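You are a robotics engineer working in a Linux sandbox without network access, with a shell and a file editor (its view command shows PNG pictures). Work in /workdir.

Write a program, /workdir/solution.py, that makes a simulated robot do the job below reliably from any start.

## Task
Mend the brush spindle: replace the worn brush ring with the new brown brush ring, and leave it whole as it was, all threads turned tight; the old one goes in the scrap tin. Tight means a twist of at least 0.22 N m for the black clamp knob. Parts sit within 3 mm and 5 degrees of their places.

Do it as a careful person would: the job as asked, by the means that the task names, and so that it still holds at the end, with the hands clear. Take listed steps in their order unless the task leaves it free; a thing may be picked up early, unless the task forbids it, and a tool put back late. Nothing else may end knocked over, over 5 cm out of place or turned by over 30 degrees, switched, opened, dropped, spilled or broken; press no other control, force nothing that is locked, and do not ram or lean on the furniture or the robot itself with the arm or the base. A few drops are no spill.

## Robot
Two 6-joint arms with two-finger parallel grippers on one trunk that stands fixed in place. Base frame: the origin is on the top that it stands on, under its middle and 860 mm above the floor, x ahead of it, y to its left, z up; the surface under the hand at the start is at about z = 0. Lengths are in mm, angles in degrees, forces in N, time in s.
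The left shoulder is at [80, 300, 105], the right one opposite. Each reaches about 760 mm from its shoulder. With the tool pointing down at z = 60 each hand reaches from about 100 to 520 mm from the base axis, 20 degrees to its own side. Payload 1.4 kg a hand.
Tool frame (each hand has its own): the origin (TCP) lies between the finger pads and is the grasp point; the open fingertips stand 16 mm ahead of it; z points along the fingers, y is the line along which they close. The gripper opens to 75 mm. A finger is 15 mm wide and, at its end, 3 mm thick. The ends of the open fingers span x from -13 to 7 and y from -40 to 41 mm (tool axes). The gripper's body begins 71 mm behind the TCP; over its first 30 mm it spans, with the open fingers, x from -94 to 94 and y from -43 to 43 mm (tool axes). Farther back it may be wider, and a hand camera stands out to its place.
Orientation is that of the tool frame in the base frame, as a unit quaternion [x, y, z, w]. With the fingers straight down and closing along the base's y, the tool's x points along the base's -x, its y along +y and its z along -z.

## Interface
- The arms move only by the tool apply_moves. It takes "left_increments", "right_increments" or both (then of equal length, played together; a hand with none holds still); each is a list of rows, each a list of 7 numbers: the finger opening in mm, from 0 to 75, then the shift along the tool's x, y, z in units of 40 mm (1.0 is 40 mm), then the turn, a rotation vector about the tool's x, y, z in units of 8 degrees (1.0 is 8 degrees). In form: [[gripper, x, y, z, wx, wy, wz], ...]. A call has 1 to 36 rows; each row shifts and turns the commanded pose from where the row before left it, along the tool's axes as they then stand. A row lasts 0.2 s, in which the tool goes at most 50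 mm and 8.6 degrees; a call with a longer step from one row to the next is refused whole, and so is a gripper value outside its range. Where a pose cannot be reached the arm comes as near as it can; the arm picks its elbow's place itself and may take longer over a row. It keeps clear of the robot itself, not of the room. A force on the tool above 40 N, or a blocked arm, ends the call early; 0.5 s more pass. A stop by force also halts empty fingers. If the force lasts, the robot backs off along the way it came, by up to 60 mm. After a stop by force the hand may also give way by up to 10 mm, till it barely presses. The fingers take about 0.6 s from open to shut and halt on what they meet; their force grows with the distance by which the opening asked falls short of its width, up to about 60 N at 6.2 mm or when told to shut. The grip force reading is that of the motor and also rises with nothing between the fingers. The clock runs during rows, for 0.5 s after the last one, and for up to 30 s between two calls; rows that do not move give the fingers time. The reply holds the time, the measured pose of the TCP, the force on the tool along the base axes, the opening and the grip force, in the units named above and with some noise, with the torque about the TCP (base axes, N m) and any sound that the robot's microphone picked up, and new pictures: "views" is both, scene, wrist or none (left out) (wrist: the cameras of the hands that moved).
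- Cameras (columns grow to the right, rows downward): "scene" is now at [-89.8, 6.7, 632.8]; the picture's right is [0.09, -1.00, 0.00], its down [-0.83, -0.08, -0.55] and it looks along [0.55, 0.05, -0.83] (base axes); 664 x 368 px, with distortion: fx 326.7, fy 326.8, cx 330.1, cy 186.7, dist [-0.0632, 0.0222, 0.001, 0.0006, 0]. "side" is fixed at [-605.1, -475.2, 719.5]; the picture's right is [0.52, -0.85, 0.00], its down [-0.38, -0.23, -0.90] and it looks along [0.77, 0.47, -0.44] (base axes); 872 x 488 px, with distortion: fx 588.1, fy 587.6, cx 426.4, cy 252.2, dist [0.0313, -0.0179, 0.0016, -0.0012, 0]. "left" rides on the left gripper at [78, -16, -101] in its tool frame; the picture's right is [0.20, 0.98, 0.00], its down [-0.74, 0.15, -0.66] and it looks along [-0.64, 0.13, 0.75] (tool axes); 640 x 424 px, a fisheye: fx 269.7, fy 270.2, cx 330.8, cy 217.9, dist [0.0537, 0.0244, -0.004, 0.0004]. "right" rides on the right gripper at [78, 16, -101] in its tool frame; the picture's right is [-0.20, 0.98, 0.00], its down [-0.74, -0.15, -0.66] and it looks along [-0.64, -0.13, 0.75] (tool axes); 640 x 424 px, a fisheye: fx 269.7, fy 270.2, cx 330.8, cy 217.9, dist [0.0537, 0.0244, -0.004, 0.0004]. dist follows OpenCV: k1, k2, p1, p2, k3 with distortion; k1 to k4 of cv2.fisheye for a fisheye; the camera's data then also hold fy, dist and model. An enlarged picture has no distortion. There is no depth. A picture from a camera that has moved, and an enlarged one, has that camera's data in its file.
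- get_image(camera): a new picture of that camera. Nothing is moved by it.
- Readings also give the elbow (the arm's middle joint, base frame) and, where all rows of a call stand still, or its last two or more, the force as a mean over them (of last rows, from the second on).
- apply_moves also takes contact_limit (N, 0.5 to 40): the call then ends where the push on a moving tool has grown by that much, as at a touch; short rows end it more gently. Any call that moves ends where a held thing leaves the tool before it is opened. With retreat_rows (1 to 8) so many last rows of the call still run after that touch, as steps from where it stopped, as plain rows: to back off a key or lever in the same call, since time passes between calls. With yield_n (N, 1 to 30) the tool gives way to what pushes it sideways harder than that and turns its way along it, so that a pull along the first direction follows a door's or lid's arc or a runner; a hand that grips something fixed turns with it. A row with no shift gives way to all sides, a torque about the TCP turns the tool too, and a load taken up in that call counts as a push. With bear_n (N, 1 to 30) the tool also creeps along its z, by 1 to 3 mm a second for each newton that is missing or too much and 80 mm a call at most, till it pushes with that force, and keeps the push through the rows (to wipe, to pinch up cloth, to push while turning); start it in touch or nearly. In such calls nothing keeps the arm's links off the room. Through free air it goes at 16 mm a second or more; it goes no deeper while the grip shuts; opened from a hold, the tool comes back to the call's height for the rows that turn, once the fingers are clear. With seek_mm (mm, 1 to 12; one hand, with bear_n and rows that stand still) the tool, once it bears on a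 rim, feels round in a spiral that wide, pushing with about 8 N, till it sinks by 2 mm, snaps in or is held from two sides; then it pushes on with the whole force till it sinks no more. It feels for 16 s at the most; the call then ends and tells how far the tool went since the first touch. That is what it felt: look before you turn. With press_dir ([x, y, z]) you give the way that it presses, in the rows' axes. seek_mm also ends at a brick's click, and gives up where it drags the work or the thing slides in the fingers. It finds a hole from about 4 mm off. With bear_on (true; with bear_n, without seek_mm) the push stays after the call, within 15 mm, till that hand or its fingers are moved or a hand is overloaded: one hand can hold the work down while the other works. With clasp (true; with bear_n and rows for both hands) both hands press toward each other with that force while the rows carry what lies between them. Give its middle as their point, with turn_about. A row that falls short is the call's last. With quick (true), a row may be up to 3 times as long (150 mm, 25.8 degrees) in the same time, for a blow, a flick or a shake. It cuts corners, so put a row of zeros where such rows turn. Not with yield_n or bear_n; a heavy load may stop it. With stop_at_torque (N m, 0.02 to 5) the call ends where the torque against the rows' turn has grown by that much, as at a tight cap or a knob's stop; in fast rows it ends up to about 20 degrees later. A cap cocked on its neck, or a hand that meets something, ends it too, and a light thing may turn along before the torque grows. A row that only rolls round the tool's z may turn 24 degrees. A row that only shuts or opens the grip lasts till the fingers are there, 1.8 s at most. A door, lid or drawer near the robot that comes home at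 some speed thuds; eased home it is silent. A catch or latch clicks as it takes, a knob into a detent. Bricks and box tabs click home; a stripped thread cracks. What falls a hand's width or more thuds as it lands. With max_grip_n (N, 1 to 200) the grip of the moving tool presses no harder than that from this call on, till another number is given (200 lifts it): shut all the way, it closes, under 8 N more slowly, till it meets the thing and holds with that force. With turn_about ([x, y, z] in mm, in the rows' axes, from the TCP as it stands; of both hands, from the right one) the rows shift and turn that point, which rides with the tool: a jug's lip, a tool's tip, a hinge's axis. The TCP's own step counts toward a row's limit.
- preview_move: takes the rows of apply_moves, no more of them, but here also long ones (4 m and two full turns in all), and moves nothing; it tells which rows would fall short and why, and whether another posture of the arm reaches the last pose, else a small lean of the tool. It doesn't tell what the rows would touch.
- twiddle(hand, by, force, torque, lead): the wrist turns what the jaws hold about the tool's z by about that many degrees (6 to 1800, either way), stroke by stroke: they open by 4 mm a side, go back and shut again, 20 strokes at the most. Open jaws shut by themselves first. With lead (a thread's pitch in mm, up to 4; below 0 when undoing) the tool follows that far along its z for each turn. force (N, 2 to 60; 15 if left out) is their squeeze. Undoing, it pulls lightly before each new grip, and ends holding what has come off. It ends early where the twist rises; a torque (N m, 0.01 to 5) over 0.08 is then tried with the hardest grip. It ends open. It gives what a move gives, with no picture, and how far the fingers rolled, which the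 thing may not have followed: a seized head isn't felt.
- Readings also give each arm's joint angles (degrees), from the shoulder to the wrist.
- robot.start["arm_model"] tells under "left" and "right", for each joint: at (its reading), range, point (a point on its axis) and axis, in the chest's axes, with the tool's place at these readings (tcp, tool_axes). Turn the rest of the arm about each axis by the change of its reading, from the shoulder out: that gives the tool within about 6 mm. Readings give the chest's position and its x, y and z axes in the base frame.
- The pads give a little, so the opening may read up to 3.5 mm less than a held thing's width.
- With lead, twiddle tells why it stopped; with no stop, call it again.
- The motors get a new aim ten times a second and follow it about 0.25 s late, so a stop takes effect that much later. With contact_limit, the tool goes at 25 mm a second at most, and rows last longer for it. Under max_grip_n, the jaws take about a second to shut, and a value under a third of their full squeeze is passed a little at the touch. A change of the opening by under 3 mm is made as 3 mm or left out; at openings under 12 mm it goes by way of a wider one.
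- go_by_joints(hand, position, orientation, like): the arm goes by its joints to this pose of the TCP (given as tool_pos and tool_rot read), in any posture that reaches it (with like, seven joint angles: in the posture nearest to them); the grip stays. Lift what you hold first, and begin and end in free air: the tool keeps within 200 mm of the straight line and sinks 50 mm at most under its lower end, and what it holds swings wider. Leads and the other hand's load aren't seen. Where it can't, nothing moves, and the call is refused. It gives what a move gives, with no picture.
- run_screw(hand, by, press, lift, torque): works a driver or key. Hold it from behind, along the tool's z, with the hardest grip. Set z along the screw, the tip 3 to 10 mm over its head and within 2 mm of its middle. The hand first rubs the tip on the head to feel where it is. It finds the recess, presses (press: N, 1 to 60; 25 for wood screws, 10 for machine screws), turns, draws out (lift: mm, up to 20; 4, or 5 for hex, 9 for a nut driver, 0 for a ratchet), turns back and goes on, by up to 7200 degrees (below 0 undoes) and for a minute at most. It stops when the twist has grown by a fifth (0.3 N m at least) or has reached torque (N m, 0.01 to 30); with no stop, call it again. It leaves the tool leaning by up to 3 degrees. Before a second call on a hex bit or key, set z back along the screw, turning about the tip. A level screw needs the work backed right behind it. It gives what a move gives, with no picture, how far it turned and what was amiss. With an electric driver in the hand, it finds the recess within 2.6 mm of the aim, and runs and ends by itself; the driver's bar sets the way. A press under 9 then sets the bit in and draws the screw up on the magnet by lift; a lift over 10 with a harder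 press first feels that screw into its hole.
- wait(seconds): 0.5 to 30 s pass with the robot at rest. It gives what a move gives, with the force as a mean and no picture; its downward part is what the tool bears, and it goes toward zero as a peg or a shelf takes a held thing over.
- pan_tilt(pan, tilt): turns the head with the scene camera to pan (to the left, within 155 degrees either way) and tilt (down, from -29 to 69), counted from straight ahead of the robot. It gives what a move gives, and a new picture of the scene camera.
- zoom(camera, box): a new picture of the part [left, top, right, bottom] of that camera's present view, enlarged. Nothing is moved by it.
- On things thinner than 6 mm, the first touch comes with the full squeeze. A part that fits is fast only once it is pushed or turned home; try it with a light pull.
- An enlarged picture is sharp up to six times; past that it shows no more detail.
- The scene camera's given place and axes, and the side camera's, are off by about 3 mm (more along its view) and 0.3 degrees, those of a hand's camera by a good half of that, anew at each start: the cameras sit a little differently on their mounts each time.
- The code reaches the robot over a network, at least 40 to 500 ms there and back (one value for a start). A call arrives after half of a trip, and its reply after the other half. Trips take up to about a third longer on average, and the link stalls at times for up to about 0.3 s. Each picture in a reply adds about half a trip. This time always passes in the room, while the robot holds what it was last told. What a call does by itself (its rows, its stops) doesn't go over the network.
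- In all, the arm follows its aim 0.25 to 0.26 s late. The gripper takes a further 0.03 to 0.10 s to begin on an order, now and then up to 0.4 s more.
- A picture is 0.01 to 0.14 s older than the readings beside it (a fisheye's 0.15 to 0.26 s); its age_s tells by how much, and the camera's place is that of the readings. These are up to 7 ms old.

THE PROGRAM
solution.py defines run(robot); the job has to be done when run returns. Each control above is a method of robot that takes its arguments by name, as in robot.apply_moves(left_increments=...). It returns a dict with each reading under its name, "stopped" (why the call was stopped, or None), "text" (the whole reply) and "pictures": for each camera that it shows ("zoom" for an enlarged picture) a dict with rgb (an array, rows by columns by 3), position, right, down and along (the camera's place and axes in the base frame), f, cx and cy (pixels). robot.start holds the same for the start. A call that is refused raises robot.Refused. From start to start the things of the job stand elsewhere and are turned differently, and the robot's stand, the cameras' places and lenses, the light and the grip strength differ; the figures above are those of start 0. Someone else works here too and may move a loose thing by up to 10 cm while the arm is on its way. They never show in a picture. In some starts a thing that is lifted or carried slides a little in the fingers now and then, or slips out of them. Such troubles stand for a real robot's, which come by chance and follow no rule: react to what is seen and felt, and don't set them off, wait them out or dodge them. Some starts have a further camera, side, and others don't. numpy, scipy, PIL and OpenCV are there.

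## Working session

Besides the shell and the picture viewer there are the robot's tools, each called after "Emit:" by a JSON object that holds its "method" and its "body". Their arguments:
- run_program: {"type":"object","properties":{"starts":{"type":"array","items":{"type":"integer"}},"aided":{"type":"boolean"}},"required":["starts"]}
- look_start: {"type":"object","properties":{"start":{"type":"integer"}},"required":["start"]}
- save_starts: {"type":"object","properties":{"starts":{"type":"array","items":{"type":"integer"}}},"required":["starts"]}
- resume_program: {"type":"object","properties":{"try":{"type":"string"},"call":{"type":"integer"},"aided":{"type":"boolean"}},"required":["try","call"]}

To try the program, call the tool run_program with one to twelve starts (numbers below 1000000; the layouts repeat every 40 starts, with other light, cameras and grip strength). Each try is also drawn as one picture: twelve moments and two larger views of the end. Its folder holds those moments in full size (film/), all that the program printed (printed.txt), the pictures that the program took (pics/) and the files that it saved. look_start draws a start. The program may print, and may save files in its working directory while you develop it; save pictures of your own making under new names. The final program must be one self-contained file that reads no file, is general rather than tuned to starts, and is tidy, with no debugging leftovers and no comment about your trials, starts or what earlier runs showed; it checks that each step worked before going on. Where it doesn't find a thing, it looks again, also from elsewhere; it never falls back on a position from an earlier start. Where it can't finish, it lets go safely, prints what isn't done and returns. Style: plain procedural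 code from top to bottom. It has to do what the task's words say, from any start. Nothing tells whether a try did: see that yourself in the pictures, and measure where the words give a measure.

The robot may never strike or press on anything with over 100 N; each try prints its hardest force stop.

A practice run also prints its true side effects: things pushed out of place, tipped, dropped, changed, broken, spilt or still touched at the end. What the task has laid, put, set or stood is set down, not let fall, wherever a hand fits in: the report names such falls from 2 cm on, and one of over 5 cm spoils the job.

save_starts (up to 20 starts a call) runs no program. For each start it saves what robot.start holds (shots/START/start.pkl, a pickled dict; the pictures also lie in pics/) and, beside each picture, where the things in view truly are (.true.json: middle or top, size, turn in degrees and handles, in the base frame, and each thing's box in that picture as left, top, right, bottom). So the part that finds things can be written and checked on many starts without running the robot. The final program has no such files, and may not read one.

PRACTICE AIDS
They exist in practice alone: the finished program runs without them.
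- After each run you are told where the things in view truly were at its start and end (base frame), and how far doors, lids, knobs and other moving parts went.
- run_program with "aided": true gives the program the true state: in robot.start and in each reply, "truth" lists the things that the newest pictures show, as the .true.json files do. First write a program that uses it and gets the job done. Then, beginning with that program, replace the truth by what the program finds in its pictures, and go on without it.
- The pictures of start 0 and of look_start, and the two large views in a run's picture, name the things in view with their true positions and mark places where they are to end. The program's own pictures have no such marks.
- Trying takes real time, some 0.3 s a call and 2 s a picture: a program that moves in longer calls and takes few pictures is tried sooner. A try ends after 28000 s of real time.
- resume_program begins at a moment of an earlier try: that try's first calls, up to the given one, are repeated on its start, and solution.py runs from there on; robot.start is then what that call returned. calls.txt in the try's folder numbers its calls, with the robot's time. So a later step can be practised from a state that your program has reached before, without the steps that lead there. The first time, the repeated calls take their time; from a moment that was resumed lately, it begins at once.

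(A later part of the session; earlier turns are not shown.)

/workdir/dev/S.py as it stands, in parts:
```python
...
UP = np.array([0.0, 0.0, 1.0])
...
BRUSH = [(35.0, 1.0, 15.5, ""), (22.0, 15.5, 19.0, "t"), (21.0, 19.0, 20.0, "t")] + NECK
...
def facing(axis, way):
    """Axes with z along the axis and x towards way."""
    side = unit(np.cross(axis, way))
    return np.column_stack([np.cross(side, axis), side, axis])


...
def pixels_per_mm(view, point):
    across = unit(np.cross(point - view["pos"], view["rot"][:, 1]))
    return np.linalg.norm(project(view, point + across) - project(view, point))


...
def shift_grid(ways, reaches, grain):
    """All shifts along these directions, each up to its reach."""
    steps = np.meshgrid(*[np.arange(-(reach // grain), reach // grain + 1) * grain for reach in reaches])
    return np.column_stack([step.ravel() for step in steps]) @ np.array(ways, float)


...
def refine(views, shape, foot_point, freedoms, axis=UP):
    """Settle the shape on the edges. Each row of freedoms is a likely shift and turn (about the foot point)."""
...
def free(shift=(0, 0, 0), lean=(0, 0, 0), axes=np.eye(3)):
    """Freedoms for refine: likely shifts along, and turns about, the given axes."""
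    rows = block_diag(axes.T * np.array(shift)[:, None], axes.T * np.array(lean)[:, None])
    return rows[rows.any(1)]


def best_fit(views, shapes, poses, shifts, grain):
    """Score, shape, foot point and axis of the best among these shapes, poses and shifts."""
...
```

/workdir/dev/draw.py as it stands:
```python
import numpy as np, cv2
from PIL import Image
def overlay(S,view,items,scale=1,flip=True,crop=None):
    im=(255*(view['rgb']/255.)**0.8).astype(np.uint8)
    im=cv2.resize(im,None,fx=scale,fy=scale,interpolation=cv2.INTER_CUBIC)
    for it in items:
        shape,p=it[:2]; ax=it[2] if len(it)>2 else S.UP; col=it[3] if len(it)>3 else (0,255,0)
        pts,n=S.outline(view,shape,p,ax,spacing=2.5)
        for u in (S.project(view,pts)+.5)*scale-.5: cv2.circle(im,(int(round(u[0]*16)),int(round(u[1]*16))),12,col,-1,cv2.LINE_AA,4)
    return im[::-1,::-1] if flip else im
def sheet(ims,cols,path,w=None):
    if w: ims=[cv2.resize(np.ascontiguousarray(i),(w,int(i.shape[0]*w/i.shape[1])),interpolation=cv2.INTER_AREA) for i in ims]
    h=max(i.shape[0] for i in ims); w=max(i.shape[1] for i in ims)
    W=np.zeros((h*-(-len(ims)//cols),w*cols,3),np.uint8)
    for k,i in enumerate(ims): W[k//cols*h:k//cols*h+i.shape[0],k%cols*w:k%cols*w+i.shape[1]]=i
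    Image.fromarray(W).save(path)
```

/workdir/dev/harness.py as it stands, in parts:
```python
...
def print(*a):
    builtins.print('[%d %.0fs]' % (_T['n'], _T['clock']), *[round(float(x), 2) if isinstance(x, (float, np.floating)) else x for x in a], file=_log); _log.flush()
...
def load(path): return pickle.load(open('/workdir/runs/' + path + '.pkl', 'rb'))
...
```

```bash
cd /workdir; for s in 1 2 3 4; do echo "--- $s"; grep -E "STAGE|Stopped|STOPPED|LOST|survey|wall|Trace|Error" runs/012_start$s/log.txt | cut -c1-260; done
```

```text
--- 1
[34 57s] survey right [246.37 126.38   2.37] [ 0.57 -0.08 57.3 ] 0.61 0.44 offs [-0.    0.14  0.05 -0.81  2.06 -1.73] [ 0.    0.01  0.   -0.03  0.19 -0.01] [ 0.63  0.71 -0.52 -0.05  0.03 -0.01] 3141 0.15
[72 128s] survey left [245.43 122.99   1.18] [ 1.19  0.08 57.29] 0.63 0.41 offs [-0.    0.75  0.13  0.29  2.3  -0.78] [ 0.    0.    0.01 -0.08  0.19  0.01] [ 2.62  0.82 -0.53  0.1   0.06 -0.02] 4168 0.15
[78 141s] === STAGE found real 183
[219 457s] === STAGE off washer real 1165
[251 502s] === STAGE off felt ring real 1231
[283 553s] === STAGE off upper spacer real 1301
[313 602s] === STAGE off black ring real 1365
[344 654s] === STAGE off lower spacer real 1435
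[368 704s]   STOPPED stopped in row 5 (right hand): the force on the tool passed its limit at 40 N (the readings are from after the stop); the commanded pose is now the measured one
[372 712s] Stopped: there is no room to set the lower spacer down. Not done: worn ring in the scrap tin; brown ring and the other parts on the spindle; clamp knob tight.
[372 712s] wall {'apply_moves': 1317, 'get_image': 64, 'zoom': 78} cpu 55.03 rss 527
--- 2
[34 44s] survey right [291.61  75.17   2.67] [ 1.24 -0.11 57.29] 0.64 0.43 offs [ 0.    0.55 -0.33  2.57 -0.45  0.77] [ 0.    0.01 -0.01  0.01  0.18  0.  ] [ 0.21  0.31  1.22 -0.13 -0.   -0.  ] 2457 0.15
[72 100s] survey left [295.63  74.91   2.28] [ 0.66  0.43 57.29] 0.63 0.47 offs [ 0.    0.11 -0.12  3.74 -0.6   0.67] [ 0.    0.01 -0.   -0.06  0.15 -0.01] [-0.05  0.4   0.67 -0.07  0.1   0.08] 3430 0.14
[78 113s] === STAGE found real 173
[218 373s] === STAGE off washer real 923
[250 407s] === STAGE off felt ring real 981
[301 463s] === STAGE off upper spacer real 1067
[332 502s] === STAGE off black ring real 1122
[364 544s] === STAGE off lower spacer real 1186
[393 586s] === STAGE scrap real 1239
[431 634s] === STAGE on brown ring real 1306
[586 774s] Stopped: the brown ring doesn't go on the spindle. Not done: brown ring and the other parts on the spindle; clamp knob tight.
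[586 774s] wall {'apply_moves': 1292, 'get_image': 72, 'zoom': 91} cpu 66.37 rss 559
--- 3
[34 42s] survey right [294.96  76.79   1.05] [ 0.76 -0.26 57.29] 0.6 0.42 offs [-0.    0.16  0.24  0.71  0.14  0.63] [ 0.    0.01  0.01 -0.    0.15  0.02] [ 1.43  1.16 -3.13  0.11  0.13  0.07] 3030 0.16
[72 94s] survey left [292.19  75.83   1.11] [ 0.47  0.55 57.3 ] 0.62 0.42 offs [ 0.   -0.26  0.21  0.25 -2.63  1.28] [ 0.    0.    0.01 -0.04  0.11  0.01] [ 0.01  0.62  0.81  0.06 -0.04 -0.04] 3417 0.15
[78 104s] === STAGE found real 159
[216 361s] === STAGE off washer real 939
[230 373s]   STOPPED stopped in row 8 (left hand): the held thing left the tool; the commanded pose is now the measured one
[230 373s]   LOST washer
[265 408s] === STAGE off felt ring real 1025
[296 444s] === STAGE off upper spacer real 1081
[327 481s] === STAGE off black ring real 1135
[359 521s] === STAGE off lower spacer real 1194
[400 576s] === STAGE scrap real 1276
[438 625s] === STAGE on brown ring real 1340
[592 756s] Stopped: the brown ring doesn't go on the spindle. Not done: brown ring and the other parts on the spindle; clamp knob tight.
[592 756s] wall {'apply_moves': 1334, 'get_image': 66, 'zoom': 79} cpu 63.87 rss 537
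--- 4
[34 46s] survey right [293.27  76.63  -0.8 ] [ 1.22  0.18 57.29] 0.62 0.5 offs [ 0.    0.22  0.47  2.59  2.08 -2.75] [0.   0.01 0.02 0.   0.2  0.  ] [-0.66 -0.03  1.2  -0.07  0.01  0.02] 3131 0.15
[72 102s] survey left [294.65  74.     1.79] [ 0.44  0.38 57.3 ] 0.65 0.44 offs [-0.   -0.01 -0.23 -0.31 -1.12 -1.34] [ 0.   -0.   -0.   -0.04  0.19  0.  ] [1.18 1.32 0.26 0.16 0.17 0.12] 3784 0.14
[78 114s] === STAGE found real 175
[214 382s] === STAGE off washer real 1024
[246 417s] === STAGE off felt ring real 1079
[276 456s] === STAGE off upper spacer real 1137
[306 496s] === STAGE off black ring real 1197
[338 539s] === STAGE off lower spacer real 1263
[376 599s] === STAGE scrap real 1354
[401 639s]   STOPPED stopped in row 6 (left hand): the force on the tool changed by as much as was asked; the commanded pose now lies on the row's line, as far along as the tool got
[403 643s] Stopped: there is no room to set the worn ring down. Not done: worn ring in the scrap tin; brown ring and the other parts on the spindle; clamp knob tight.
[404 645s] wall {'apply_moves': 1231, 'get_image': 57, 'zoom': 61} cpu 54.82 rss 523
```

```bash
cd /workdir; awk '/STAGE off washer/,0' runs/012_start2/log.txt | grep -v "likely\|spot" | cut -c1-170 | head -150
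```

```text
[218 373s] === STAGE off washer real 923
[223 376s]     inspect [291.59  75.32  -0.  ] -> [291.31  75.42  -0.  ] score 0.59 support 0.5
[223 376s]   grasp washer [291.31  75.42 141.  ] 0
[226 378s]     inspect [291.31  75.42 141.  ] -> [292.14  74.59 139.7 ] score 0.69 support 0.79
[231 384s]     steer 5 [ 0.12  0.01 -1.89]
[233 385s]     load [-0.19 -0.86 -1.39] lean [-0.17 -0.18 -0.  ] score 0.56 support 0.73 w 34.3
[234 388s]     drawn 3.15 F [0.1, -0.7, -1.2]
[234 388s]   set down washer [410. 120.   2.] 0
[237 392s]     load [ 0.74 -0.17  0.16] lean [ 0.06 -0.21 -0.  ] score 0.67 support 0.82 w 34.3
[244 400s]     touch [411.37 120.35  -0.43] behind 3.33 F [-0.5, -0.1, 1.8]
[249 403s]     inspect [411.37 120.35  -0.43] -> [410.18 119.11  -0.86] score 0.73 support 0.83
[250 407s] === STAGE off felt ring real 981
[256 414s]     inspect [291.31  75.42  -0.  ] -> [291.2  74.9  -0. ] score 0.63 support 0.57
[256 414s]   grasp felt ring [291.2  74.9 110. ] 0
[260 418s]     inspect [291.2  74.9 110. ] -> [291.42  74.97 109.78] score 0.66 support 0.63
[260 418s]     colour [196.44 185.3  161.52] [180.04 140.8   90.46] felt
[265 423s]     steer 5 [-0.15 -0.42 -3.2 ]
[269 426s]     inspect [291.2  74.9 110. ] -> [291.33  75.29 109.5 ] score 0.65 support 0.63
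[269 426s]     colour [217.99 206.07 180.52] [210.97 168.86 106.28] felt
[274 432s]     inspect [291.2  74.9  -0. ] -> [291.8   76.09   0.  ] score 0.61 support 0.58
[274 432s]   grasp felt ring [291.8   76.09 110.  ] 0
[278 435s]     inspect [291.8   76.09 110.  ] -> [291.31  75.11 109.63] score 0.67 support 0.63
[278 435s]     colour [218.49 206.58 179.77] [197.99 154.93  99.62] felt
[283 440s]     steer 5 [-0.59 -0.58 -2.85]
[285 442s]     load [ 0.95 -1.31 -1.74] lean [ 0.03 -0.03  0.  ] score 0.64 support 0.59 w 29.7
[286 445s]     drawn 1.92 F [-1.0, 0.4, -0.5]
[286 445s]   set down felt ring [ 280. -110.    2.] 0
[289 450s]     load [ 0.18 -0.19  0.3 ] lean [-0.27  0.23  0.  ] score 0.69 support 0.64 w 29.7
[295 457s]     touch [ 283.68 -106.99    4.32] behind 3.76 F [0.2, 0.3, 1.6]
[300 460s]     inspect [ 283.68 -106.99    4.32] -> [ 284.12 -106.91    4.29] score 0.76 support 0.66
[300 460s]     colour [223.87 211.15 184.83] [178.68 144.97 108.18] felt
[301 463s] === STAGE off upper spacer real 1067
[306 468s]     inspect [291.8   76.09   0.  ] -> [291.3   75.07   0.  ] score 0.62 support 0.64
[306 468s]   grasp upper spacer [291.3   75.07  98.  ] 0
[310 472s]     inspect [291.3   75.07  98.  ] -> [290.82  74.62  98.18] score 0.57 support 0.73
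[315 478s]     steer 5 [ 0.57 -0.28  0.97]
[317 479s]     load [-6.22 -1.46 -6.86] lean [ -0.71 -17.12   0.  ] score 0.49 support 0.31 w 24.2
[318 484s]     drawn 0.85 F [-1.8, -4.0, -1.7]
[318 484s]   set down upper spacer [ 380. -120.    2.] 0
[321 488s]     load [ 7.45 -0.09  5.09] lean [ 0.75 17.42  0.  ] score 0.68 support 0.8 w 24.2
[326 495s]     touch [ 383.32 -120.15    3.64] behind 4.41 F [1.3, -0.2, 0.5]
[331 499s]     inspect [ 383.32 -120.15    3.64] -> [ 383.16 -121.02    4.61] score 0.76 support 0.83
[332 502s] === STAGE off black ring real 1122
[337 506s]     inspect [291.3   75.07   0.  ] -> [291.5   75.08   0.  ] score 0.66 support 0.58
[337 506s]   grasp black ring [291.5   75.08  67.  ] 0
[341 512s]     inspect [291.5   75.08  67.  ] -> [290.87  74.38  67.51] score 0.68 support 0.65
[341 512s]     colour [19.65 18.06 17.13] [178.55 136.96  86.51] black
[346 517s]     steer 5 [0.33 0.35 1.97]
[348 519s]     load [-0.03 -1.09  2.35] lean [ 0.14 -0.02 -0.  ] score 0.51 support 0.64 w 29.7
[349 524s]     drawn 3.61 F [-0.6, -1.2, -1.0]
[349 524s]   set down black ring [ 320. -360.    2.] 0
[352 530s]     load [-0.26 -0.65 -0.54] lean [-0.1   0.31 -0.  ] score 0.61 support 0.73 w 29.7
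[358 537s]     touch [ 321.69 -361.63    0.81] behind 4.06 F [-0.3, 1.0, 3.7]
[363 540s]     inspect [ 321.69 -361.63    0.81] -> [ 321.46 -362.38    1.21] score 0.67 support 0.71
[363 540s]     colour [3.93 3.2  2.87] [146.07 102.9   53.92] black
[364 544s] === STAGE off lower spacer real 1186
[369 549s]     inspect [291.5   75.08   0.  ] -> [291.34  74.95   0.  ] score 0.71 support 0.57
[369 549s]   grasp lower spacer [291.34  74.95  55.  ] 0
[373 555s]     inspect [291.34  74.95  55.  ] -> [290.52  74.84  55.13] score 0.5 support 0.76
[376 559s]     steer 3 [-0.68 -0.33 -0.02]
[378 561s]     load [ 1.58  0.06 -2.56] lean [ -0.47 -16.52   0.  ] score 0.57 support 0.47 w 24.2
[379 567s]     drawn 4.46 F [-0.7, -0.5, -0.9]
[379 567s]   set down lower spacer [ 400. -300.    2.] 0
[382 572s]     load [ 1.85 -1.74  3.  ] lean [ 0.59 16.02 -0.  ] score 0.69 support 0.68 w 24.2
[387 579s]     touch [ 401.41 -300.39    1.45] behind 3.3 F [0.2, -0.1, 0.3]
[392 582s]     inspect [ 401.41 -300.39    1.45] -> [ 403.38 -300.77    0.9 ] score 0.72 support 0.83
[393 586s] === STAGE scrap real 1239
[397 589s]     inspect [335.6  224.59  -0.  ] -> [335.74 224.75  -1.86] score 0.85 support 0.68
[400 591s]     inspect [291.34  74.95   0.  ] -> [290.87  75.67   0.  ] score 0.68 support 0.72
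[400 591s]   grasp worn ring [290.87  75.67  24.  ] 0
[404 599s]     inspect [290.87  75.67  24.  ] -> [291.42  74.83  24.07] score 0.46 support 0.61
[404 599s]     colour [43.52 36.35 28.52] [101.14  86.11  66.63] black
[408 604s]     steer 4 [0.   0.16 0.77]
[410 605s]     load [11.19  1.31  0.17] lean [ 0.65 -7.84  0.  ] score 0.48 support 0.41 w 30.1
[411 612s]     drawn 5.04 F [-0.4, 0.8, -0.9]
[414 615s]     inspect [335.74 224.75  -0.  ] -> [335.65 226.32  -2.02] score 0.86 support 0.68
[414 615s]   set down worn ring [335.65 226.32  -0.  ] 0
[417 620s]     load [4.56 1.54 1.29] lean [-1.13  4.21 -0.  ] score 0.54 support 0.44 w 30.1
[422 626s]     touch [342.21 224.79   6.6 ] behind 5.02 F [-0.7, 0.8, 1.2]
[427 629s]     inspect [342.21 224.79   6.6 ] -> [354.61 225.7    4.61] score 0.53 support 0.67
[427 629s]     colour [40.14 34.34 27.89] [149.51 127.27  97.59] black
[431 634s]     inspect [335.65 226.32  -0.  ] -> [335.69 223.57  -1.51] score 0.86 support 0.74
[431 634s] === STAGE on brown ring real 1306
[432 636s]   grasp brown ring [ 348.6  -203.1     5.51] 0
[436 645s]     inspect [ 348.6  -203.1     5.51] -> [ 348.14 -203.73    4.52] score 0.66 support 0.69
[436 645s]     colour [39.34 14.42  6.07] [191.25 150.07  91.07] brown
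[439 648s]     steer 3 [-0.26 -0.38 -0.42]
[441 649s]     load [ 8.34 -2.63  1.12] lean [ 0.09  0.06 -0.  ] score 0.59 support 0.43 w 29.7
[445 655s]     inspect [290.87  75.67   0.  ] -> [292.72  78.39   0.  ] score 0.68 support 0.52
[448 658s]     load [ 2.04 -0.56  0.33] lean [-0.33 -0.43 -0.  ] score 0.6 support 0.45 w 29.7
[449 658s]     hover [0.01 0.95 0.  ] 0.51
[454 663s]     steer 5 [ 0.59 -0.14 -2.31]
[458 666s]     touch [296.07  82.39 159.69] behind 7.38 F [0.8, -0.2, 2.2]
[459 668s]     drawn 1.32 F [-0.1, 0.6, -1.2]
[462 670s]     load [-0.2   1.6  -0.28] lean [ 0.53 -1.47  0.  ] score 0.54 support 0.41 w 29.7
[463 670s]     hover [0.01 0.13 0.  ] 0.5
[468 675s]     steer 5 [ 0.49 -0.33  2.25]
[471 677s]     touch [295.2   81.67 159.28] behind 8.52 F [-0.4, -0.7, 1.5]
[472 679s]     drawn 2.73 F [-0.7, -0.6, -0.5]
[475 680s]     load [-0.09 -0.13 -0.48] lean [-0.11 -2.84 -0.  ] score 0.55 support 0.43 w 29.7
[476 680s]     hover [0.   1.08 0.  ] 0.64
[481 686s]     steer 5 [0.11 0.47 0.79]
[484 688s]     touch [297.49  79.03 159.66] behind 7.45 F [-0.4, 0.6, 1.7]
[485 690s]     drawn 1.0 F [0.4, -0.4, -0.7]
[488 691s]     inspect [294.26  76.91   0.  ] -> [291.57  76.53   0.  ] score 0.68 support 0.72
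[491 694s]     load [ 4.01 -1.75 -1.36] lean [-0.56 -6.33  0.  ] score 0.56 support 0.45 w 29.7
[492 694s]     hover [0.01 1.28 0.  ] 0.7
[497 699s]     steer 5 [-0.18  0.03  1.53]
[501 702s]     touch [292.47  80.39 158.29] behind 9.83 F [-0.1, -0.1, 2.6]
[502 704s]     drawn 4.93 F [-0.5, -0.2, -1.2]
[505 705s]     load [ 2.42 -0.15 -0.03] lean [ 0.88 -0.05 -0.  ] score 0.55 support 0.47 w 29.7
[506 705s]     hover [ 0.01 -0.17  0.  ] 0.7
[511 710s]     steer 5 [ 0.28 -0.08  1.11]
[514 713s]     touch [294.12  81.21 159.42] behind 7.53 F [-0.1, 0.8, 1.5]
[515 715s]     drawn 2.32 F [0.5, -1.7, 0.1]
[518 716s]     load [-4.42 -0.35  1.53] lean [-0.52  6.47 -0.  ] score 0.51 support 0.43 w 29.7
[519 716s]     hover [ 0.   -0.24  0.  ] 0.68
[524 721s]     steer 5 [-0.36 -0.42  2.11]
[527 724s]     touch [295.19  78.34 158.29] behind 7.4 F [0.0, 0.8, 1.4]
[528 726s]     drawn 3.69 F [0.9, 0.3, -0.5]
[531 727s]     inspect [292.04  75.77   0.  ] -> [291.44  75.88   0.  ] score 0.7 support 0.77
[534 730s]     load [ 2.66  0.49 -1.11] lean [-0.1  -6.46 -0.  ] score 0.61 support 0.47 w 29.5
[535 730s]     hover [0.01 1.   0.  ] 0.76
[540 735s]     steer 5 [-0.26  0.49  0.01]
[544 738s]     touch [295.4   80.74 159.07] behind 9.09 F [0.0, -1.4, 0.8]
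[545 740s]     drawn 1.58 F [0.1, -0.5, 0.0]
[548 741s]     load [0.63 0.34 0.06] lean [0.44 0.05 0.  ] score 0.51 support 0.48 w 29.5
[549 741s]     hover [ 0.   -0.53  0.  ] 0.75
[552 745s]     steer 3 [ 0.22  0.2  -0.22]
[556 748s]     touch [291.28  76.58 158.22] behind 7.98 F [0.5, 0.5, 1.8]
[557 750s]     drawn 2.42 F [0.8, 1.0, -1.2]
[560 751s]     load [-1.58 -0.15  1.41] lean [ 0.04  6.37 -0.  ] score 0.5 support 0.47 w 29.5
[561 751s]     hover [0.01 0.22 0.  ] 0.74
[566 756s]     steer 5 [0.36 0.27 1.5 ]
[569 759s]     touch [290.23  79.4  159.1 ] behind 7.56 F [-0.5, 2.4, 0.4]
[570 761s]     drawn 1.27 F [-0.5, -0.1, -0.8]
[573 762s]     inspect [291.84  75.3    0.  ] -> [291.54  75.59   0.  ] score 0.68 support 0.71
[576 765s]     load [-0.38  0.19 -1.23] lean [-0.54 -6.32 -0.  ] score 0.59 support 0.48 w 29.5
[577 765s]     hover [0.01 0.53 0.  ] 0.73
[582 770s]     steer 5 [-0.34 -0.11  1.83]
[585 772s]     touch [295.74  76.38 158.4 ] behind 7.24 F [0.2, 0.5, 1.3]
[586 774s]     drawn 1.88 F [-0.2, 0.1, -1.5]
[586 774s] Stopped: the brown ring doesn't go on the spindle. Not done: brown ring and the other parts on the spindle; clamp knob tight.
[586 774s] wall {'apply_moves': 1292, 'get_image': 72, 'zoom': 91} cpu 66.37 rss 559
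```

```bash
cd /workdir; cat >> dev/draw.py <<'EOF'
import pickle
def views(run):
    out={}
    with open('/workdir/runs/%s/views.pkl'%run,'rb') as f:
        while True:
            try: n,v=pickle.load(f)
            except EOFError: break
            out[n]=v
    return out
def dec(v):
    v=dict(v); v['rgb']=cv2.imdecode(v['jpg'],1); return v
def tr(v,name): return [(t[1],t[2],t[3]) for t in v['truth'] if name in t[0]]
def plain(v): return (255*(dec(v)['rgb']/255.)**0.7).astype(np.uint8)[::-1,::-1]
EOF
python3 - <<'EOF'
import sys; sys.path[:0]=['/workdir/dev']
import draw, numpy as np
np.set_printoptions(precision=1,suppress=True,linewidth=200)
V=draw.views('012_start2')
for n in sorted(V):
    if n in (404,410,417,427,436,441,448,449,462,475,491,505,518,549,561,576):
        v=V[n]; name='worn' if n<430 else 'brown'
        print(n,'tool',v['tool_pos'],'cam',v['pos'],draw.tr(v,name),draw.tr(v,'stand'))
draw.sheet([draw.plain(V[n]) for n in (404,410,417,436,441,448,445,449,549)],3,'/workdir/view/a.png',w=520)
EOF
```

```text
404 tool [286.5  80.8  84.3] cam [187.4 160.3  89.9] [([295.0, 75.0, 40.0], -90.0, 0)] [([295.0, 75.0, 80.0], -90.0, 0)]
410 tool [285.8  79.4  58.9] cam [186.9 159.2  65. ] [([294.0, 75.0, 40.0], -90.0, 0)] [([295.0, 75.0, 80.0], -90.0, 0)]
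417 tool [336.  227.2  90.2] cam [210.9 246.9  78.3] [([349.0, 226.0, 71.0], -59.0, 8)] [([295.0, 75.0, 80.0], -90.0, 0)]
427 tool [346.5 227.7  60.7] cam [220.9 247.5  57.2] [([359.0, 225.0, 20.0], -58.0, 0)] [([295.0, 75.0, 80.0], -90.0, 0)]
436 tool [ 342.  -206.9   65.5] cam [ 217.8 -232.7   71.3] [([351.0, -204.0, 20.0], -92.0, 0)] [([295.0, 75.0, 80.0], -90.0, 0)]
441 tool [ 342.5 -205.9   40.9] cam [ 218.4 -232.4   46.5] [([350.0, -202.0, 20.0], -92.0, 0)] [([295.0, 75.0, 80.0], -90.0, 0)]
448 tool [299.9  78.2 208.3] cam [221.7 -21.6 216.1] [([304.0, 85.0, 188.0], -52.0, 1)] [([295.0, 75.0, 80.0], -90.0, 0)]
449 tool [299.8  78.2 208.3] cam [221.7 -21.6 216.1] [([304.0, 85.0, 188.0], -52.0, 1)] [([295.0, 75.0, 80.0], -90.0, 0)]
462 tool [298.1  79.  214.8] cam [219.9 -20.9 218. ] [([303.0, 86.0, 194.0], -51.0, 1)] [([295.0, 75.0, 80.0], -90.0, 0)]
475 tool [297.6  75.6 215.7] cam [195.8  -0.3 216. ] [([304.0, 82.0, 195.0], -66.0, 1)] [([295.0, 75.0, 80.0], -90.0, 0)]
491 tool [295.5  73.8 207.8] cam [194.7  -3.4 206.3] [([303.0, 80.0, 188.0], -66.0, 1)] [([295.0, 75.0, 80.0], -90.0, 0)]
505 tool [294.4  74.7 214.6] cam [216.2 -23.6 195.7] [([301.0, 85.0, 196.0], -51.0, 9)] [([295.0, 75.0, 80.0], -90.0, 0)]
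518 tool [297.6  76.7 213.3] cam [219.4 -21.5 194.2] [([304.0, 86.0, 195.0], -51.0, 9)] [([295.0, 75.0, 80.0], -90.0, 0)]
549 tool [294.8  73.6 213.9] cam [217.1 -25.2 196. ] [([302.0, 83.0, 195.0], -50.0, 8)] [([295.0, 75.0, 80.0], -90.0, 0)]
561 tool [296.4  74.2 220.3] cam [219.1 -24.4 199.9] [([303.0, 84.0, 202.0], -50.0, 9)] [([295.0, 75.0, 80.0], -90.0, 0)]
576 tool [298.   72.7 209. ] cam [196.5  -3.5 206.5] [([305.0, 79.0, 189.0], -65.0, 0)] [([295.0, 75.0, 80.0], -90.0, 0)]
```

View /workdir/view/a.png

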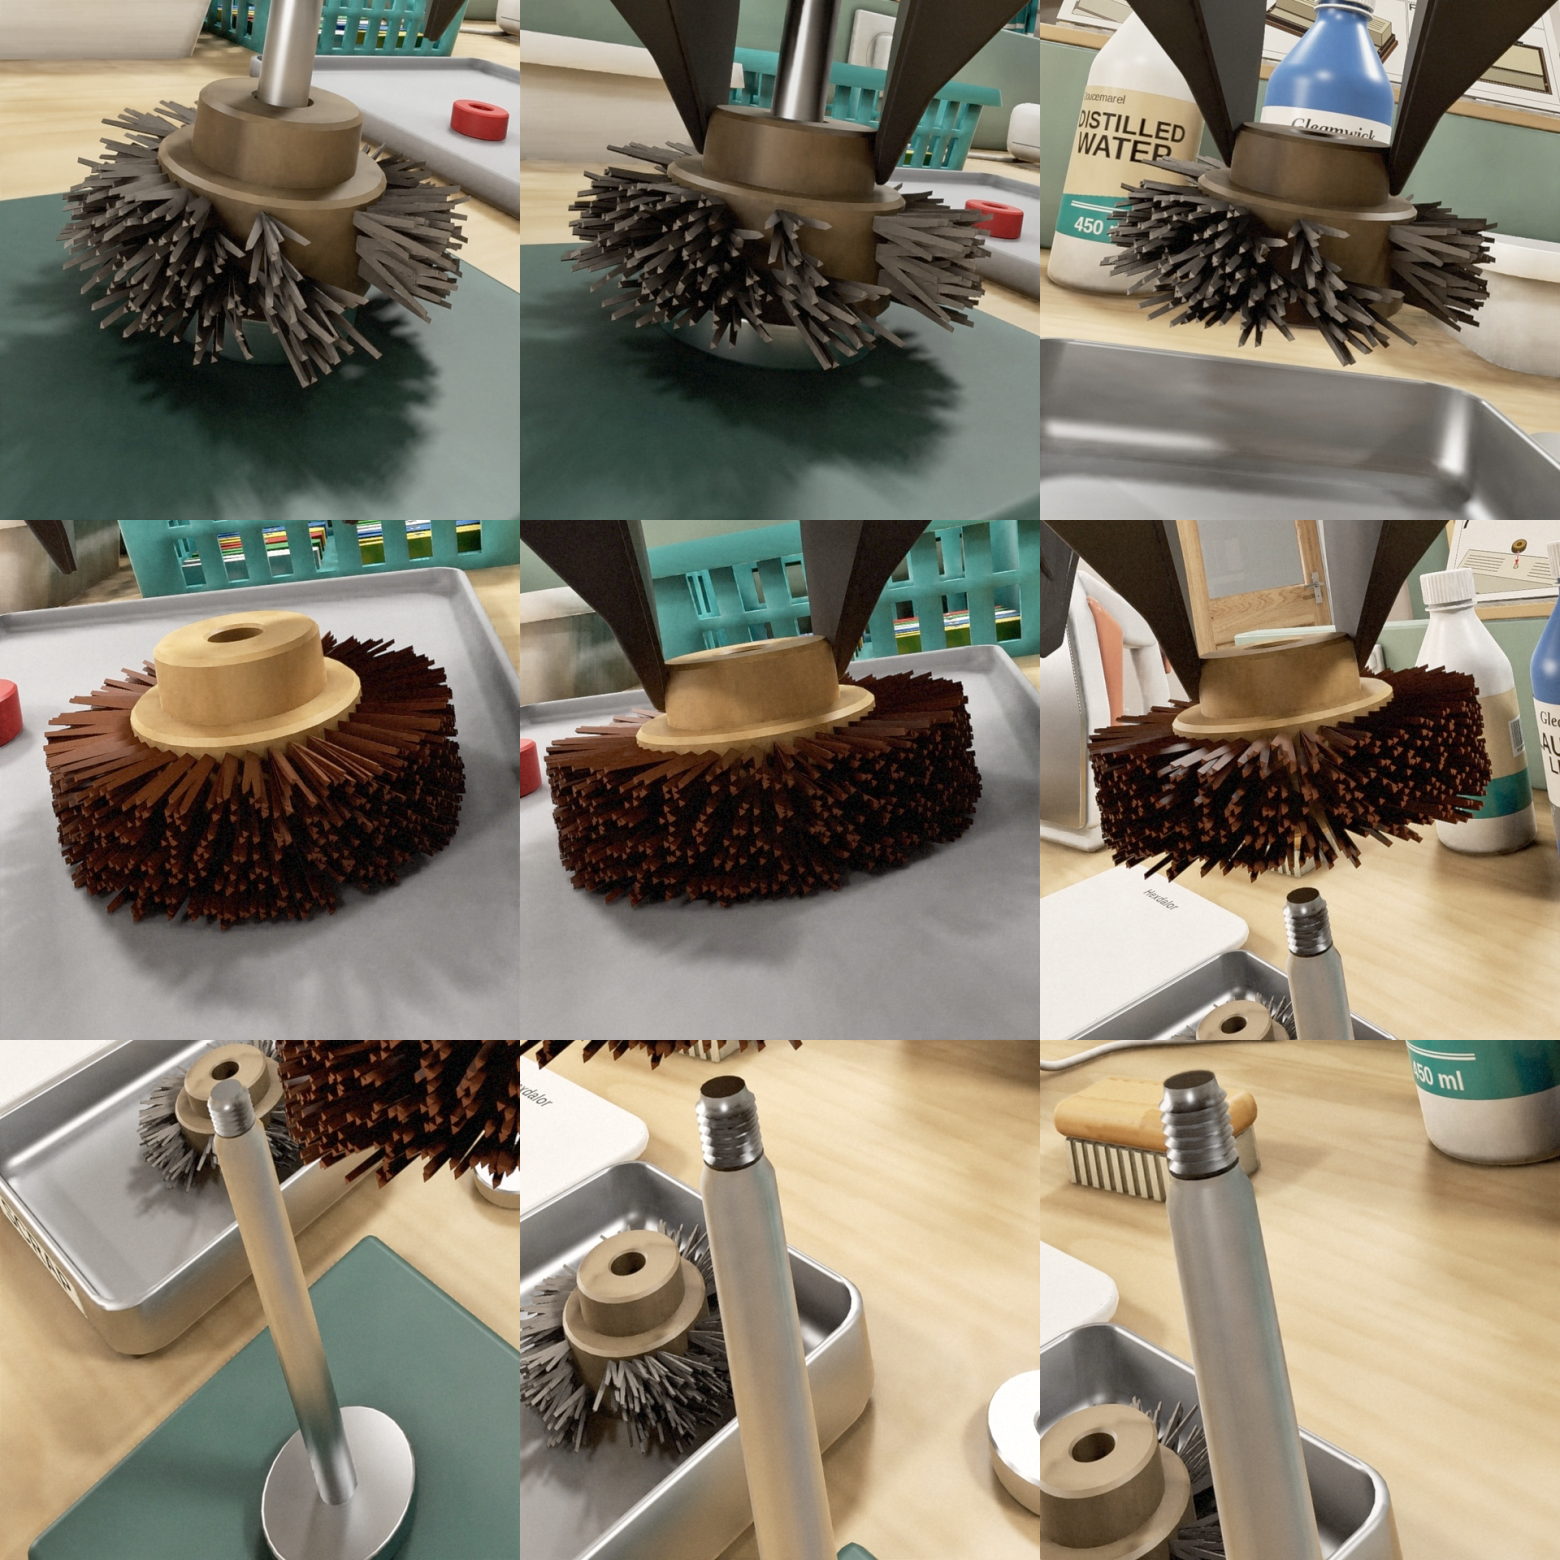

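```bash
cd /workdir; cat > dev/t_held.py <<'EOF'
import sys; sys.path[:0]=['/workdir/dev']
import draw, S; from S import *
np.set_printoptions(precision=2,suppress=True,linewidth=200)
V=draw.views('012_start2')
ims=[]
for n,p in ((441,[347.6,-202.5,4.5]),(410,[290.9,75.2,24])):
    v=draw.dec(V[n]); v['load']=None; p=np.array(p)
    print(n, v['rgb'].shape, v['opening'], pixels_per_mm(v,p))
    ax=facing(UP,v['pos']-p)
    for d in (-6,-3,0,3,6,9):
        q=p+d*ax[:,0]
        _,_,q,_=best_fit([v],[BRUSH],[(q,UP)],shift_grid(ax.T[1:],(3,3),0.5),1.0)
        q2,a,s=refine([v],BRUSH,q,free((0.01,1,1),(0.5,0.5,0),ax))
        print(d,(q2-p)@ax,a*57.3,round(s,2))
    q2,a,s=refine([v],BRUSH,p,free((2,1,1),(1,1,0),ax)); print('free',(q2-p)@ax,a*57.3,s)
    im=draw.overlay(S,v,[(BRUSH,q2,a)],2.4); h=im.shape[0]; ims.append(im[int(h*.12):int(h*.55)])
draw.sheet(ims,1,'/workdir/view/a.png')
EOF
python3 dev/t_held.py
```

```text
441 (640, 640, 3) 29.7 6.6817661814857265
-6 [-6.   -1.07 -0.1 ] [-1.14 -0.17 57.29] 0.43
-3 [-3.   -0.71  0.27] [-0.65 -0.11 57.3 ] 0.53
0 [-0.   -0.71  0.6 ] [-0.05 -0.02 57.3 ] 0.63
3 [ 3.   -0.8   0.49] [-1.14 -0.09 57.29] 0.41
6 [ 6.   -0.75  0.92] [-0.5  -0.02 57.3 ] 0.41
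9 [ 9.   -0.07  1.31] [-0.05  0.17 57.3 ] 0.43
free [-0.17 -0.7   0.58] [-0.08 -0.02 57.3 ] 0.6320854371505598
410 (640, 640, 3) 30.1 6.647348235266827
-6 [-6.   -0.58 -0.31] [-0.41  0.74 57.29] 0.39
-3 [-3.    0.07 -0.01] [-0.27  0.28 57.3 ] 0.48
0 [-0.    0.12  0.26] [ 0.21 -0.1  57.3 ] 0.58
3 [3.   0.43 0.33] [-0.57 -0.59 57.29] 0.32
6 [6.  0.6 0.6] [-0.05  0.1  57.3 ] 0.36
9 [ 9.   -0.56  0.92] [ 0.13 -0.27 57.3 ] 0.42
free [-0.1   0.13  0.24] [ 0.24 -0.11 57.3 ] 0.5815134856251593
```

View /workdir/view/a.png

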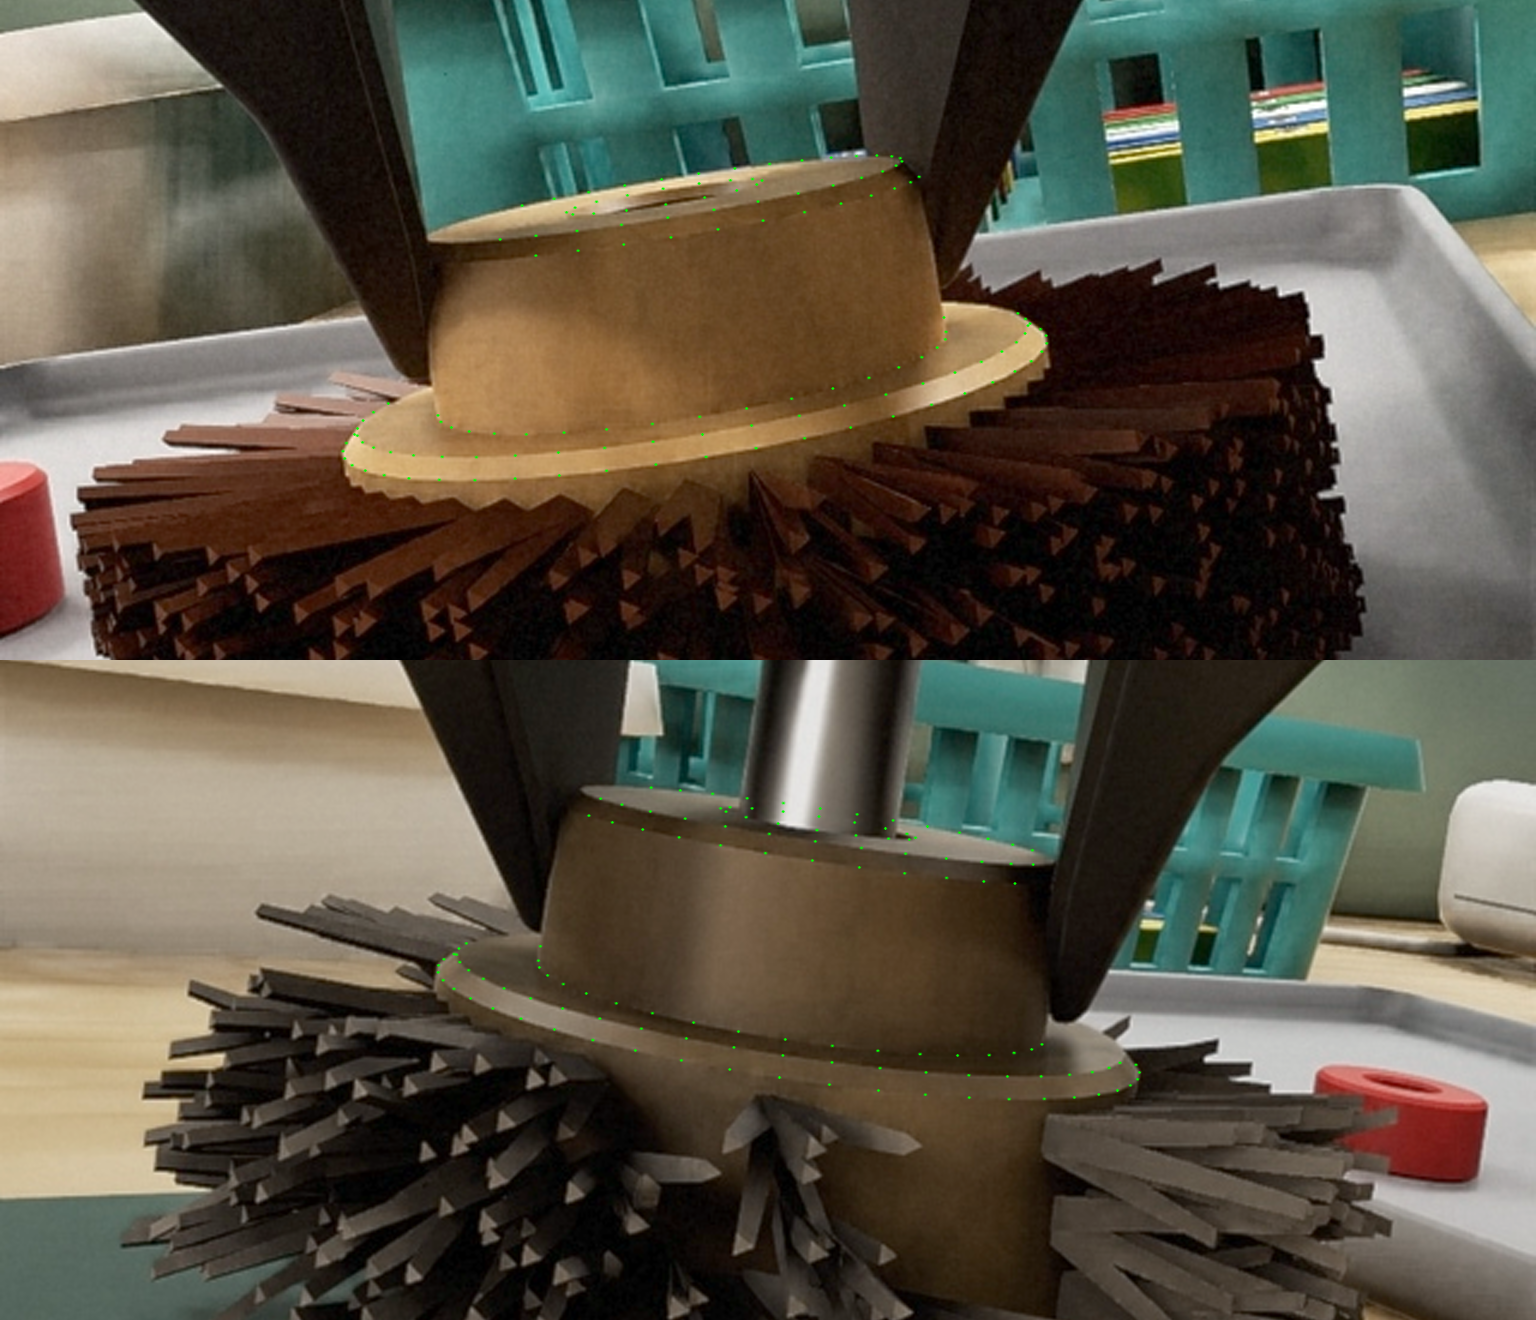

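```bash
cd /workdir; sed -n '450,458p' runs/012_start2/calls.txt | cut -c1-300; awk '($1>=257 && $1<=265) || ($1>=446 && $1<=472)' runs/012_start2/trace.txt | sed -E 's/apply_moves right \{.right_increments.: //; s/wall [0-9.]+//; s/M \[[^]]*\]//' | cut -c1-170; for s in 1 2 3 4; do grep -h "steer" runs/012_start$s/log.txt | sed -E 's/.*steer//' | tr -s ' ' | tr '\n' ';' | cut -c1-700; echo; done
```

```text
450 659.6 s apply_moves
451 660.6 s apply_moves
452 661.4 s apply_moves
453 662.2 s apply_moves
454 663.0 s apply_moves
455 663.9 s apply_moves
456 664.9 s apply_moves
457 665.7 s apply_moves
458 666.5 s apply_moves
257 5} t 416.2  [287.0, 79.4, 205.6] F [1.1, 1.2, 1.9]  w 51.9 0.0 q [58.7, 19.6, 0.0, 66.2, 61.3, 88.8, -0.9] []
258 4, 'contact_limit': 15.0} t 418.1  [288.1, 81.8, 176.1] F [-0.2, 0.5, -0.2]  w 51.9 0.1 q [58.8, 18.7, 0.0, 74.3, 54.4, 88.9, -0.9] []
261 2} t 419.6  [288.9, 82.8, 168.0] F [0.6, 1.1, 0.9]  w 51.9 0.0 q [58.8, 18.6, 0.0, 76.4, 52.4, 88.9, -0.9] []
262 2} t 420.6  [288.1, 81.3, 162.4] F [0.2, 0.7, 0.9]  w 51.9 0.0 q [58.8, 17.8, 0.0, 78.8, 50.5, 89.0, -1.1] []
263 1} t 421.4  [288.6, 80.1, 157.2] F [0.3, 0.9, 1.9]  w 51.9 0.0 q [58.7, 17.2, 0.0, 80.8, 48.8, 89.1, -1.2] []
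264 1} t 422.3  [288.4, 80.4, 157.1] F [-0.1, 1.0, -0.1]  w 51.9 0.1 q [58.8, 17.2, 0.0, 80.8, 48.9, 89.1, -1.1] []
265 1} t 423.1  [288.9, 80.9, 161.5] F [-0.1, -0.3, -0.6]  w 51.9 0.1 q [58.6, 17.2, 0.0, 79.9, 49.5, 88.6, -1.1] []
446 7} t 657.9  [298.2, 85.5, 221.5] F [-0.1, 1.1, -0.1]  w 29.7 49.7 q [57.6, 4.6, 0.0, 90.9, 32.4, 87.9, -1.1] []
450 1} t 659.6  [295.5, 87.2, 220.4] F [-0.8, -0.8, -0.4]  w 29.7 49.7 q [58.3, 3.4, 0.0, 93.6, 29.5, 88.7, -1.0] []
451 2} t 660.6  [296.6, 86.9, 215.2] F [1.1, 0.0, 0.0]  w 29.7 50.3 q [58.1, 3.3, 0.0, 94.9, 28.2, 88.6, -1.0] []
452 1} t 661.4  [295.6, 86.6, 208.8] F [0.4, 1.4, 0.7]  w 29.7 50.1 q [58.3, 3.1, 0.0, 96.3, 27.1, 88.7, -1.0] []
453 1} t 662.2  [297.0, 86.0, 212.7] F [-0.1, -0.3, -1.0]  w 29.7 49.9 q [58.1, 3.3, 0.0, 95.2, 28.1, 88.6, -1.1] []
454 1} t 663.0  [296.3, 86.6, 212.9] F [-0.2, -0.2, 0.4]  w 29.7 49.5 q [58.2, 3.3, 0.0, 95.2, 28.1, 88.6, -1.1] []
455 1} t 663.9  [296.6, 86.8, 210.3] F [0.2, -0.3, 0.2]  w 29.7 50.2 q [58.2, 3.3, 0.0, 95.8, 27.4, 88.7, -1.1] []
456 1} t 664.9  [298.0, 87.7, 208.8] F [0.4, 1.2, 1.9]  w 29.7 50.3 q [58.1, 3.0, 0.0, 97.2, 25.5, 88.6, -1.1] []
457 1} t 665.7  [298.3, 89.8, 208.7] F [-0.1, -0.3, 1.4]  w 29.7 50.2 q [58.2, 3.0, 0.0, 97.6, 24.6, 88.7, -1.1] []
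458 1} t 666.5  [298.6, 89.9, 208.7] F [0.8, -0.2, 2.2]  w 29.7 49.9 q [58.2, 2.8, 0.0, 98.0, 23.9, 88.7, -1.1] []
459 6, 'contact_limit': 15.0} t 668.5  [299.8, 89.7, 226.1] F [-0.1, 0.6, -1.2]  w 29.7 49.4 q [58.1, 3.1, 0.0, 93.7, 27.9, 88.8, -1.2] []
460 2} t 669.5  [297.4, 85.6, 228.1] F [0.0, -0.3, -1.2]  w 29.7 50.3 q [58.0, 3.2, 0.0, 92.2, 30.6, 88.6, -1.1] []
464 2} t 671.4  [296.1, 84.8, 217.4] F [-0.1, 1.7, -0.3]  w 29.7 50.5 q [57.9, 2.5, 0.0, 95.5, 27.8, 88.3, -0.8] []
465 1} t 672.2  [295.6, 85.9, 217.4] F [0.5, 0.8, -0.4]  w 29.7 50.2 q [58.0, 2.0, 0.0, 96.6, 26.5, 88.3, -0.6] []
466 2} t 673.2  [296.6, 86.3, 212.9] F [1.0, 2.0, 0.4]  w 29.7 50.5 q [58.0, 2.1, 0.0, 97.7, 25.1, 88.6, -0.2] []
467 1} t 674.0  [296.3, 85.7, 208.6] F [-1.8, -0.6, -1.4]  w 29.7 50.0 q [57.9, 2.0, 0.0, 98.5, 24.6, 88.3, -0.7] []
468 1} t 674.8  [295.7, 85.6, 208.6] F [0.0, 1.2, -1.1]  w 29.7 49.7 q [58.0, 2.0, 0.0, 98.5, 24.7, 88.3, -0.5] []
469 1} t 675.6  [296.8, 85.1, 208.5] F [-0.4, 0.4, 0.0]  w 29.7 49.7 q [57.8, 2.0, 0.0, 98.6, 24.6, 88.1, -0.6] []
470 1} t 676.5  [297.5, 87.8, 208.7] F [1.4, 0.3, 0.4]  w 29.7 49.5 q [57.9, 2.0, 0.0, 99.1, 23.3, 88.2, -0.5] []
471 1} t 677.3  [297.3, 88.2, 208.4] F [-0.4, -0.7, 1.5]  w 29.7 49.9 q [57.9, 1.7, 0.0, 99.9, 22.2, 88.2, -0.5] []
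472 6, 'contact_limit': 15.0} t 679.1  [297.2, 87.0, 224.6] F [-0.7, -0.6, -0.5]  w 29.7 50.0 q [57.9, 1.7, 0.0, 96.2, 25.9, 88.1, -0.5] []
 5 [-0.15 0.02 0.07]; 5 [ 0.91 0.53 -0.51]; 4 [ 0.33 -0.1 0.27]; 4 [ 0.07 -0.36 -0.55]; 5 [-0.77 -0.89 0.6 ]; 4 [-0.01 0.45 -0.63]; 5 [-0.09 0.53 -1.06]; 4 [ 0.16 0.66 -0.25]; 3 [ 0.24 -0.41 0.14];

 5 [-0.52 0.73 0.78]; 4 [-0.28 -0.2 0.38]; 5 [ 0.34 -1.11 1.11]; 5 [ 0.19 -0.2 -0.61]; 5 [ 0.12 0.01 -1.89]; 5 [-0.15 -0.42 -3.2 ]; 5 [-0.59 -0.58 -2.85]; 5 [ 0.57 -0.28 0.97]; 5 [0.33 0.35 1.97]; 3 [-0.68 -0.33 -0.02]; 4 [0. 0.16 0.77]; 3 [-0.26 -0.38 -0.42]; 5 [ 0.59 -0.14 -2.31]; 5 [ 0.49 -0.33 2.25]; 5 [0.11 0.47 0.79]; 5 [-0.18 0.03 1.53]; 5 [ 0.28 -0.08 1.11]; 5 [-0.36 -0.42 2.11]; 5 [-0.26 0.49 0.01]; 3 [ 0.22 0.2 -0.22]; 5 [0.36 0.27 1.5 ]; 5 [-0.34 -0.11 1.83];

 5 [0.05 0.5 0.76]; 3 [-0.14 -0.24 0.11]; 5 [ 0.57 0.23 -0.79]; 3 [-0.67 0.06 0.18]; 3 [-0.19 -0.21 -0.65]; 4 [0.33 0.62 0.21]; 4 [0.14 0.3 0.5 ]; 5 [-0.23 -0.45 -0.37]; 5 [0.37 0.05 0.94]; 5 [-1.91 -0.29 0.5 ]; 5 [-0.43 -0.87 0.87]; 3 [ 0.09 -0.36 -0.36]; 4 [-0.01 -0.18 -0.27]; 4 [-0.45 0.23 0.06]; 5 [-0.15 -0.09 -1.63]; 4 [-0.36 -0.11 0.07]; 5 [ 0.03 -0.45 1.02]; 5 [0.04 0.18 1.66]; 5 [0.1 0.11 1.04]; 5 [-0.19 0.55 2.22]; 3 [-0.12 0.06 0.06]; 5 [1.38 0.19 2.23];

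 3 [-0.18 -0.15 0.02]; 3 [-0.23 0.27 -0.59]; 3 [ 0.54 -0.18 -0.41]; 4 [-0.21 0.05 -0.27]; 5 [ 0.37 -0.13 -0.86]; 3 [-0.23 0.17 0.3 ]; 4 [ 0.38 0.01 -0.6 ]; 4 [ 0.14 -0.16 -0.13]; 5 [ 0.86 -0. 0.66]; 4 [-0.33 -0.06 0.39];
```

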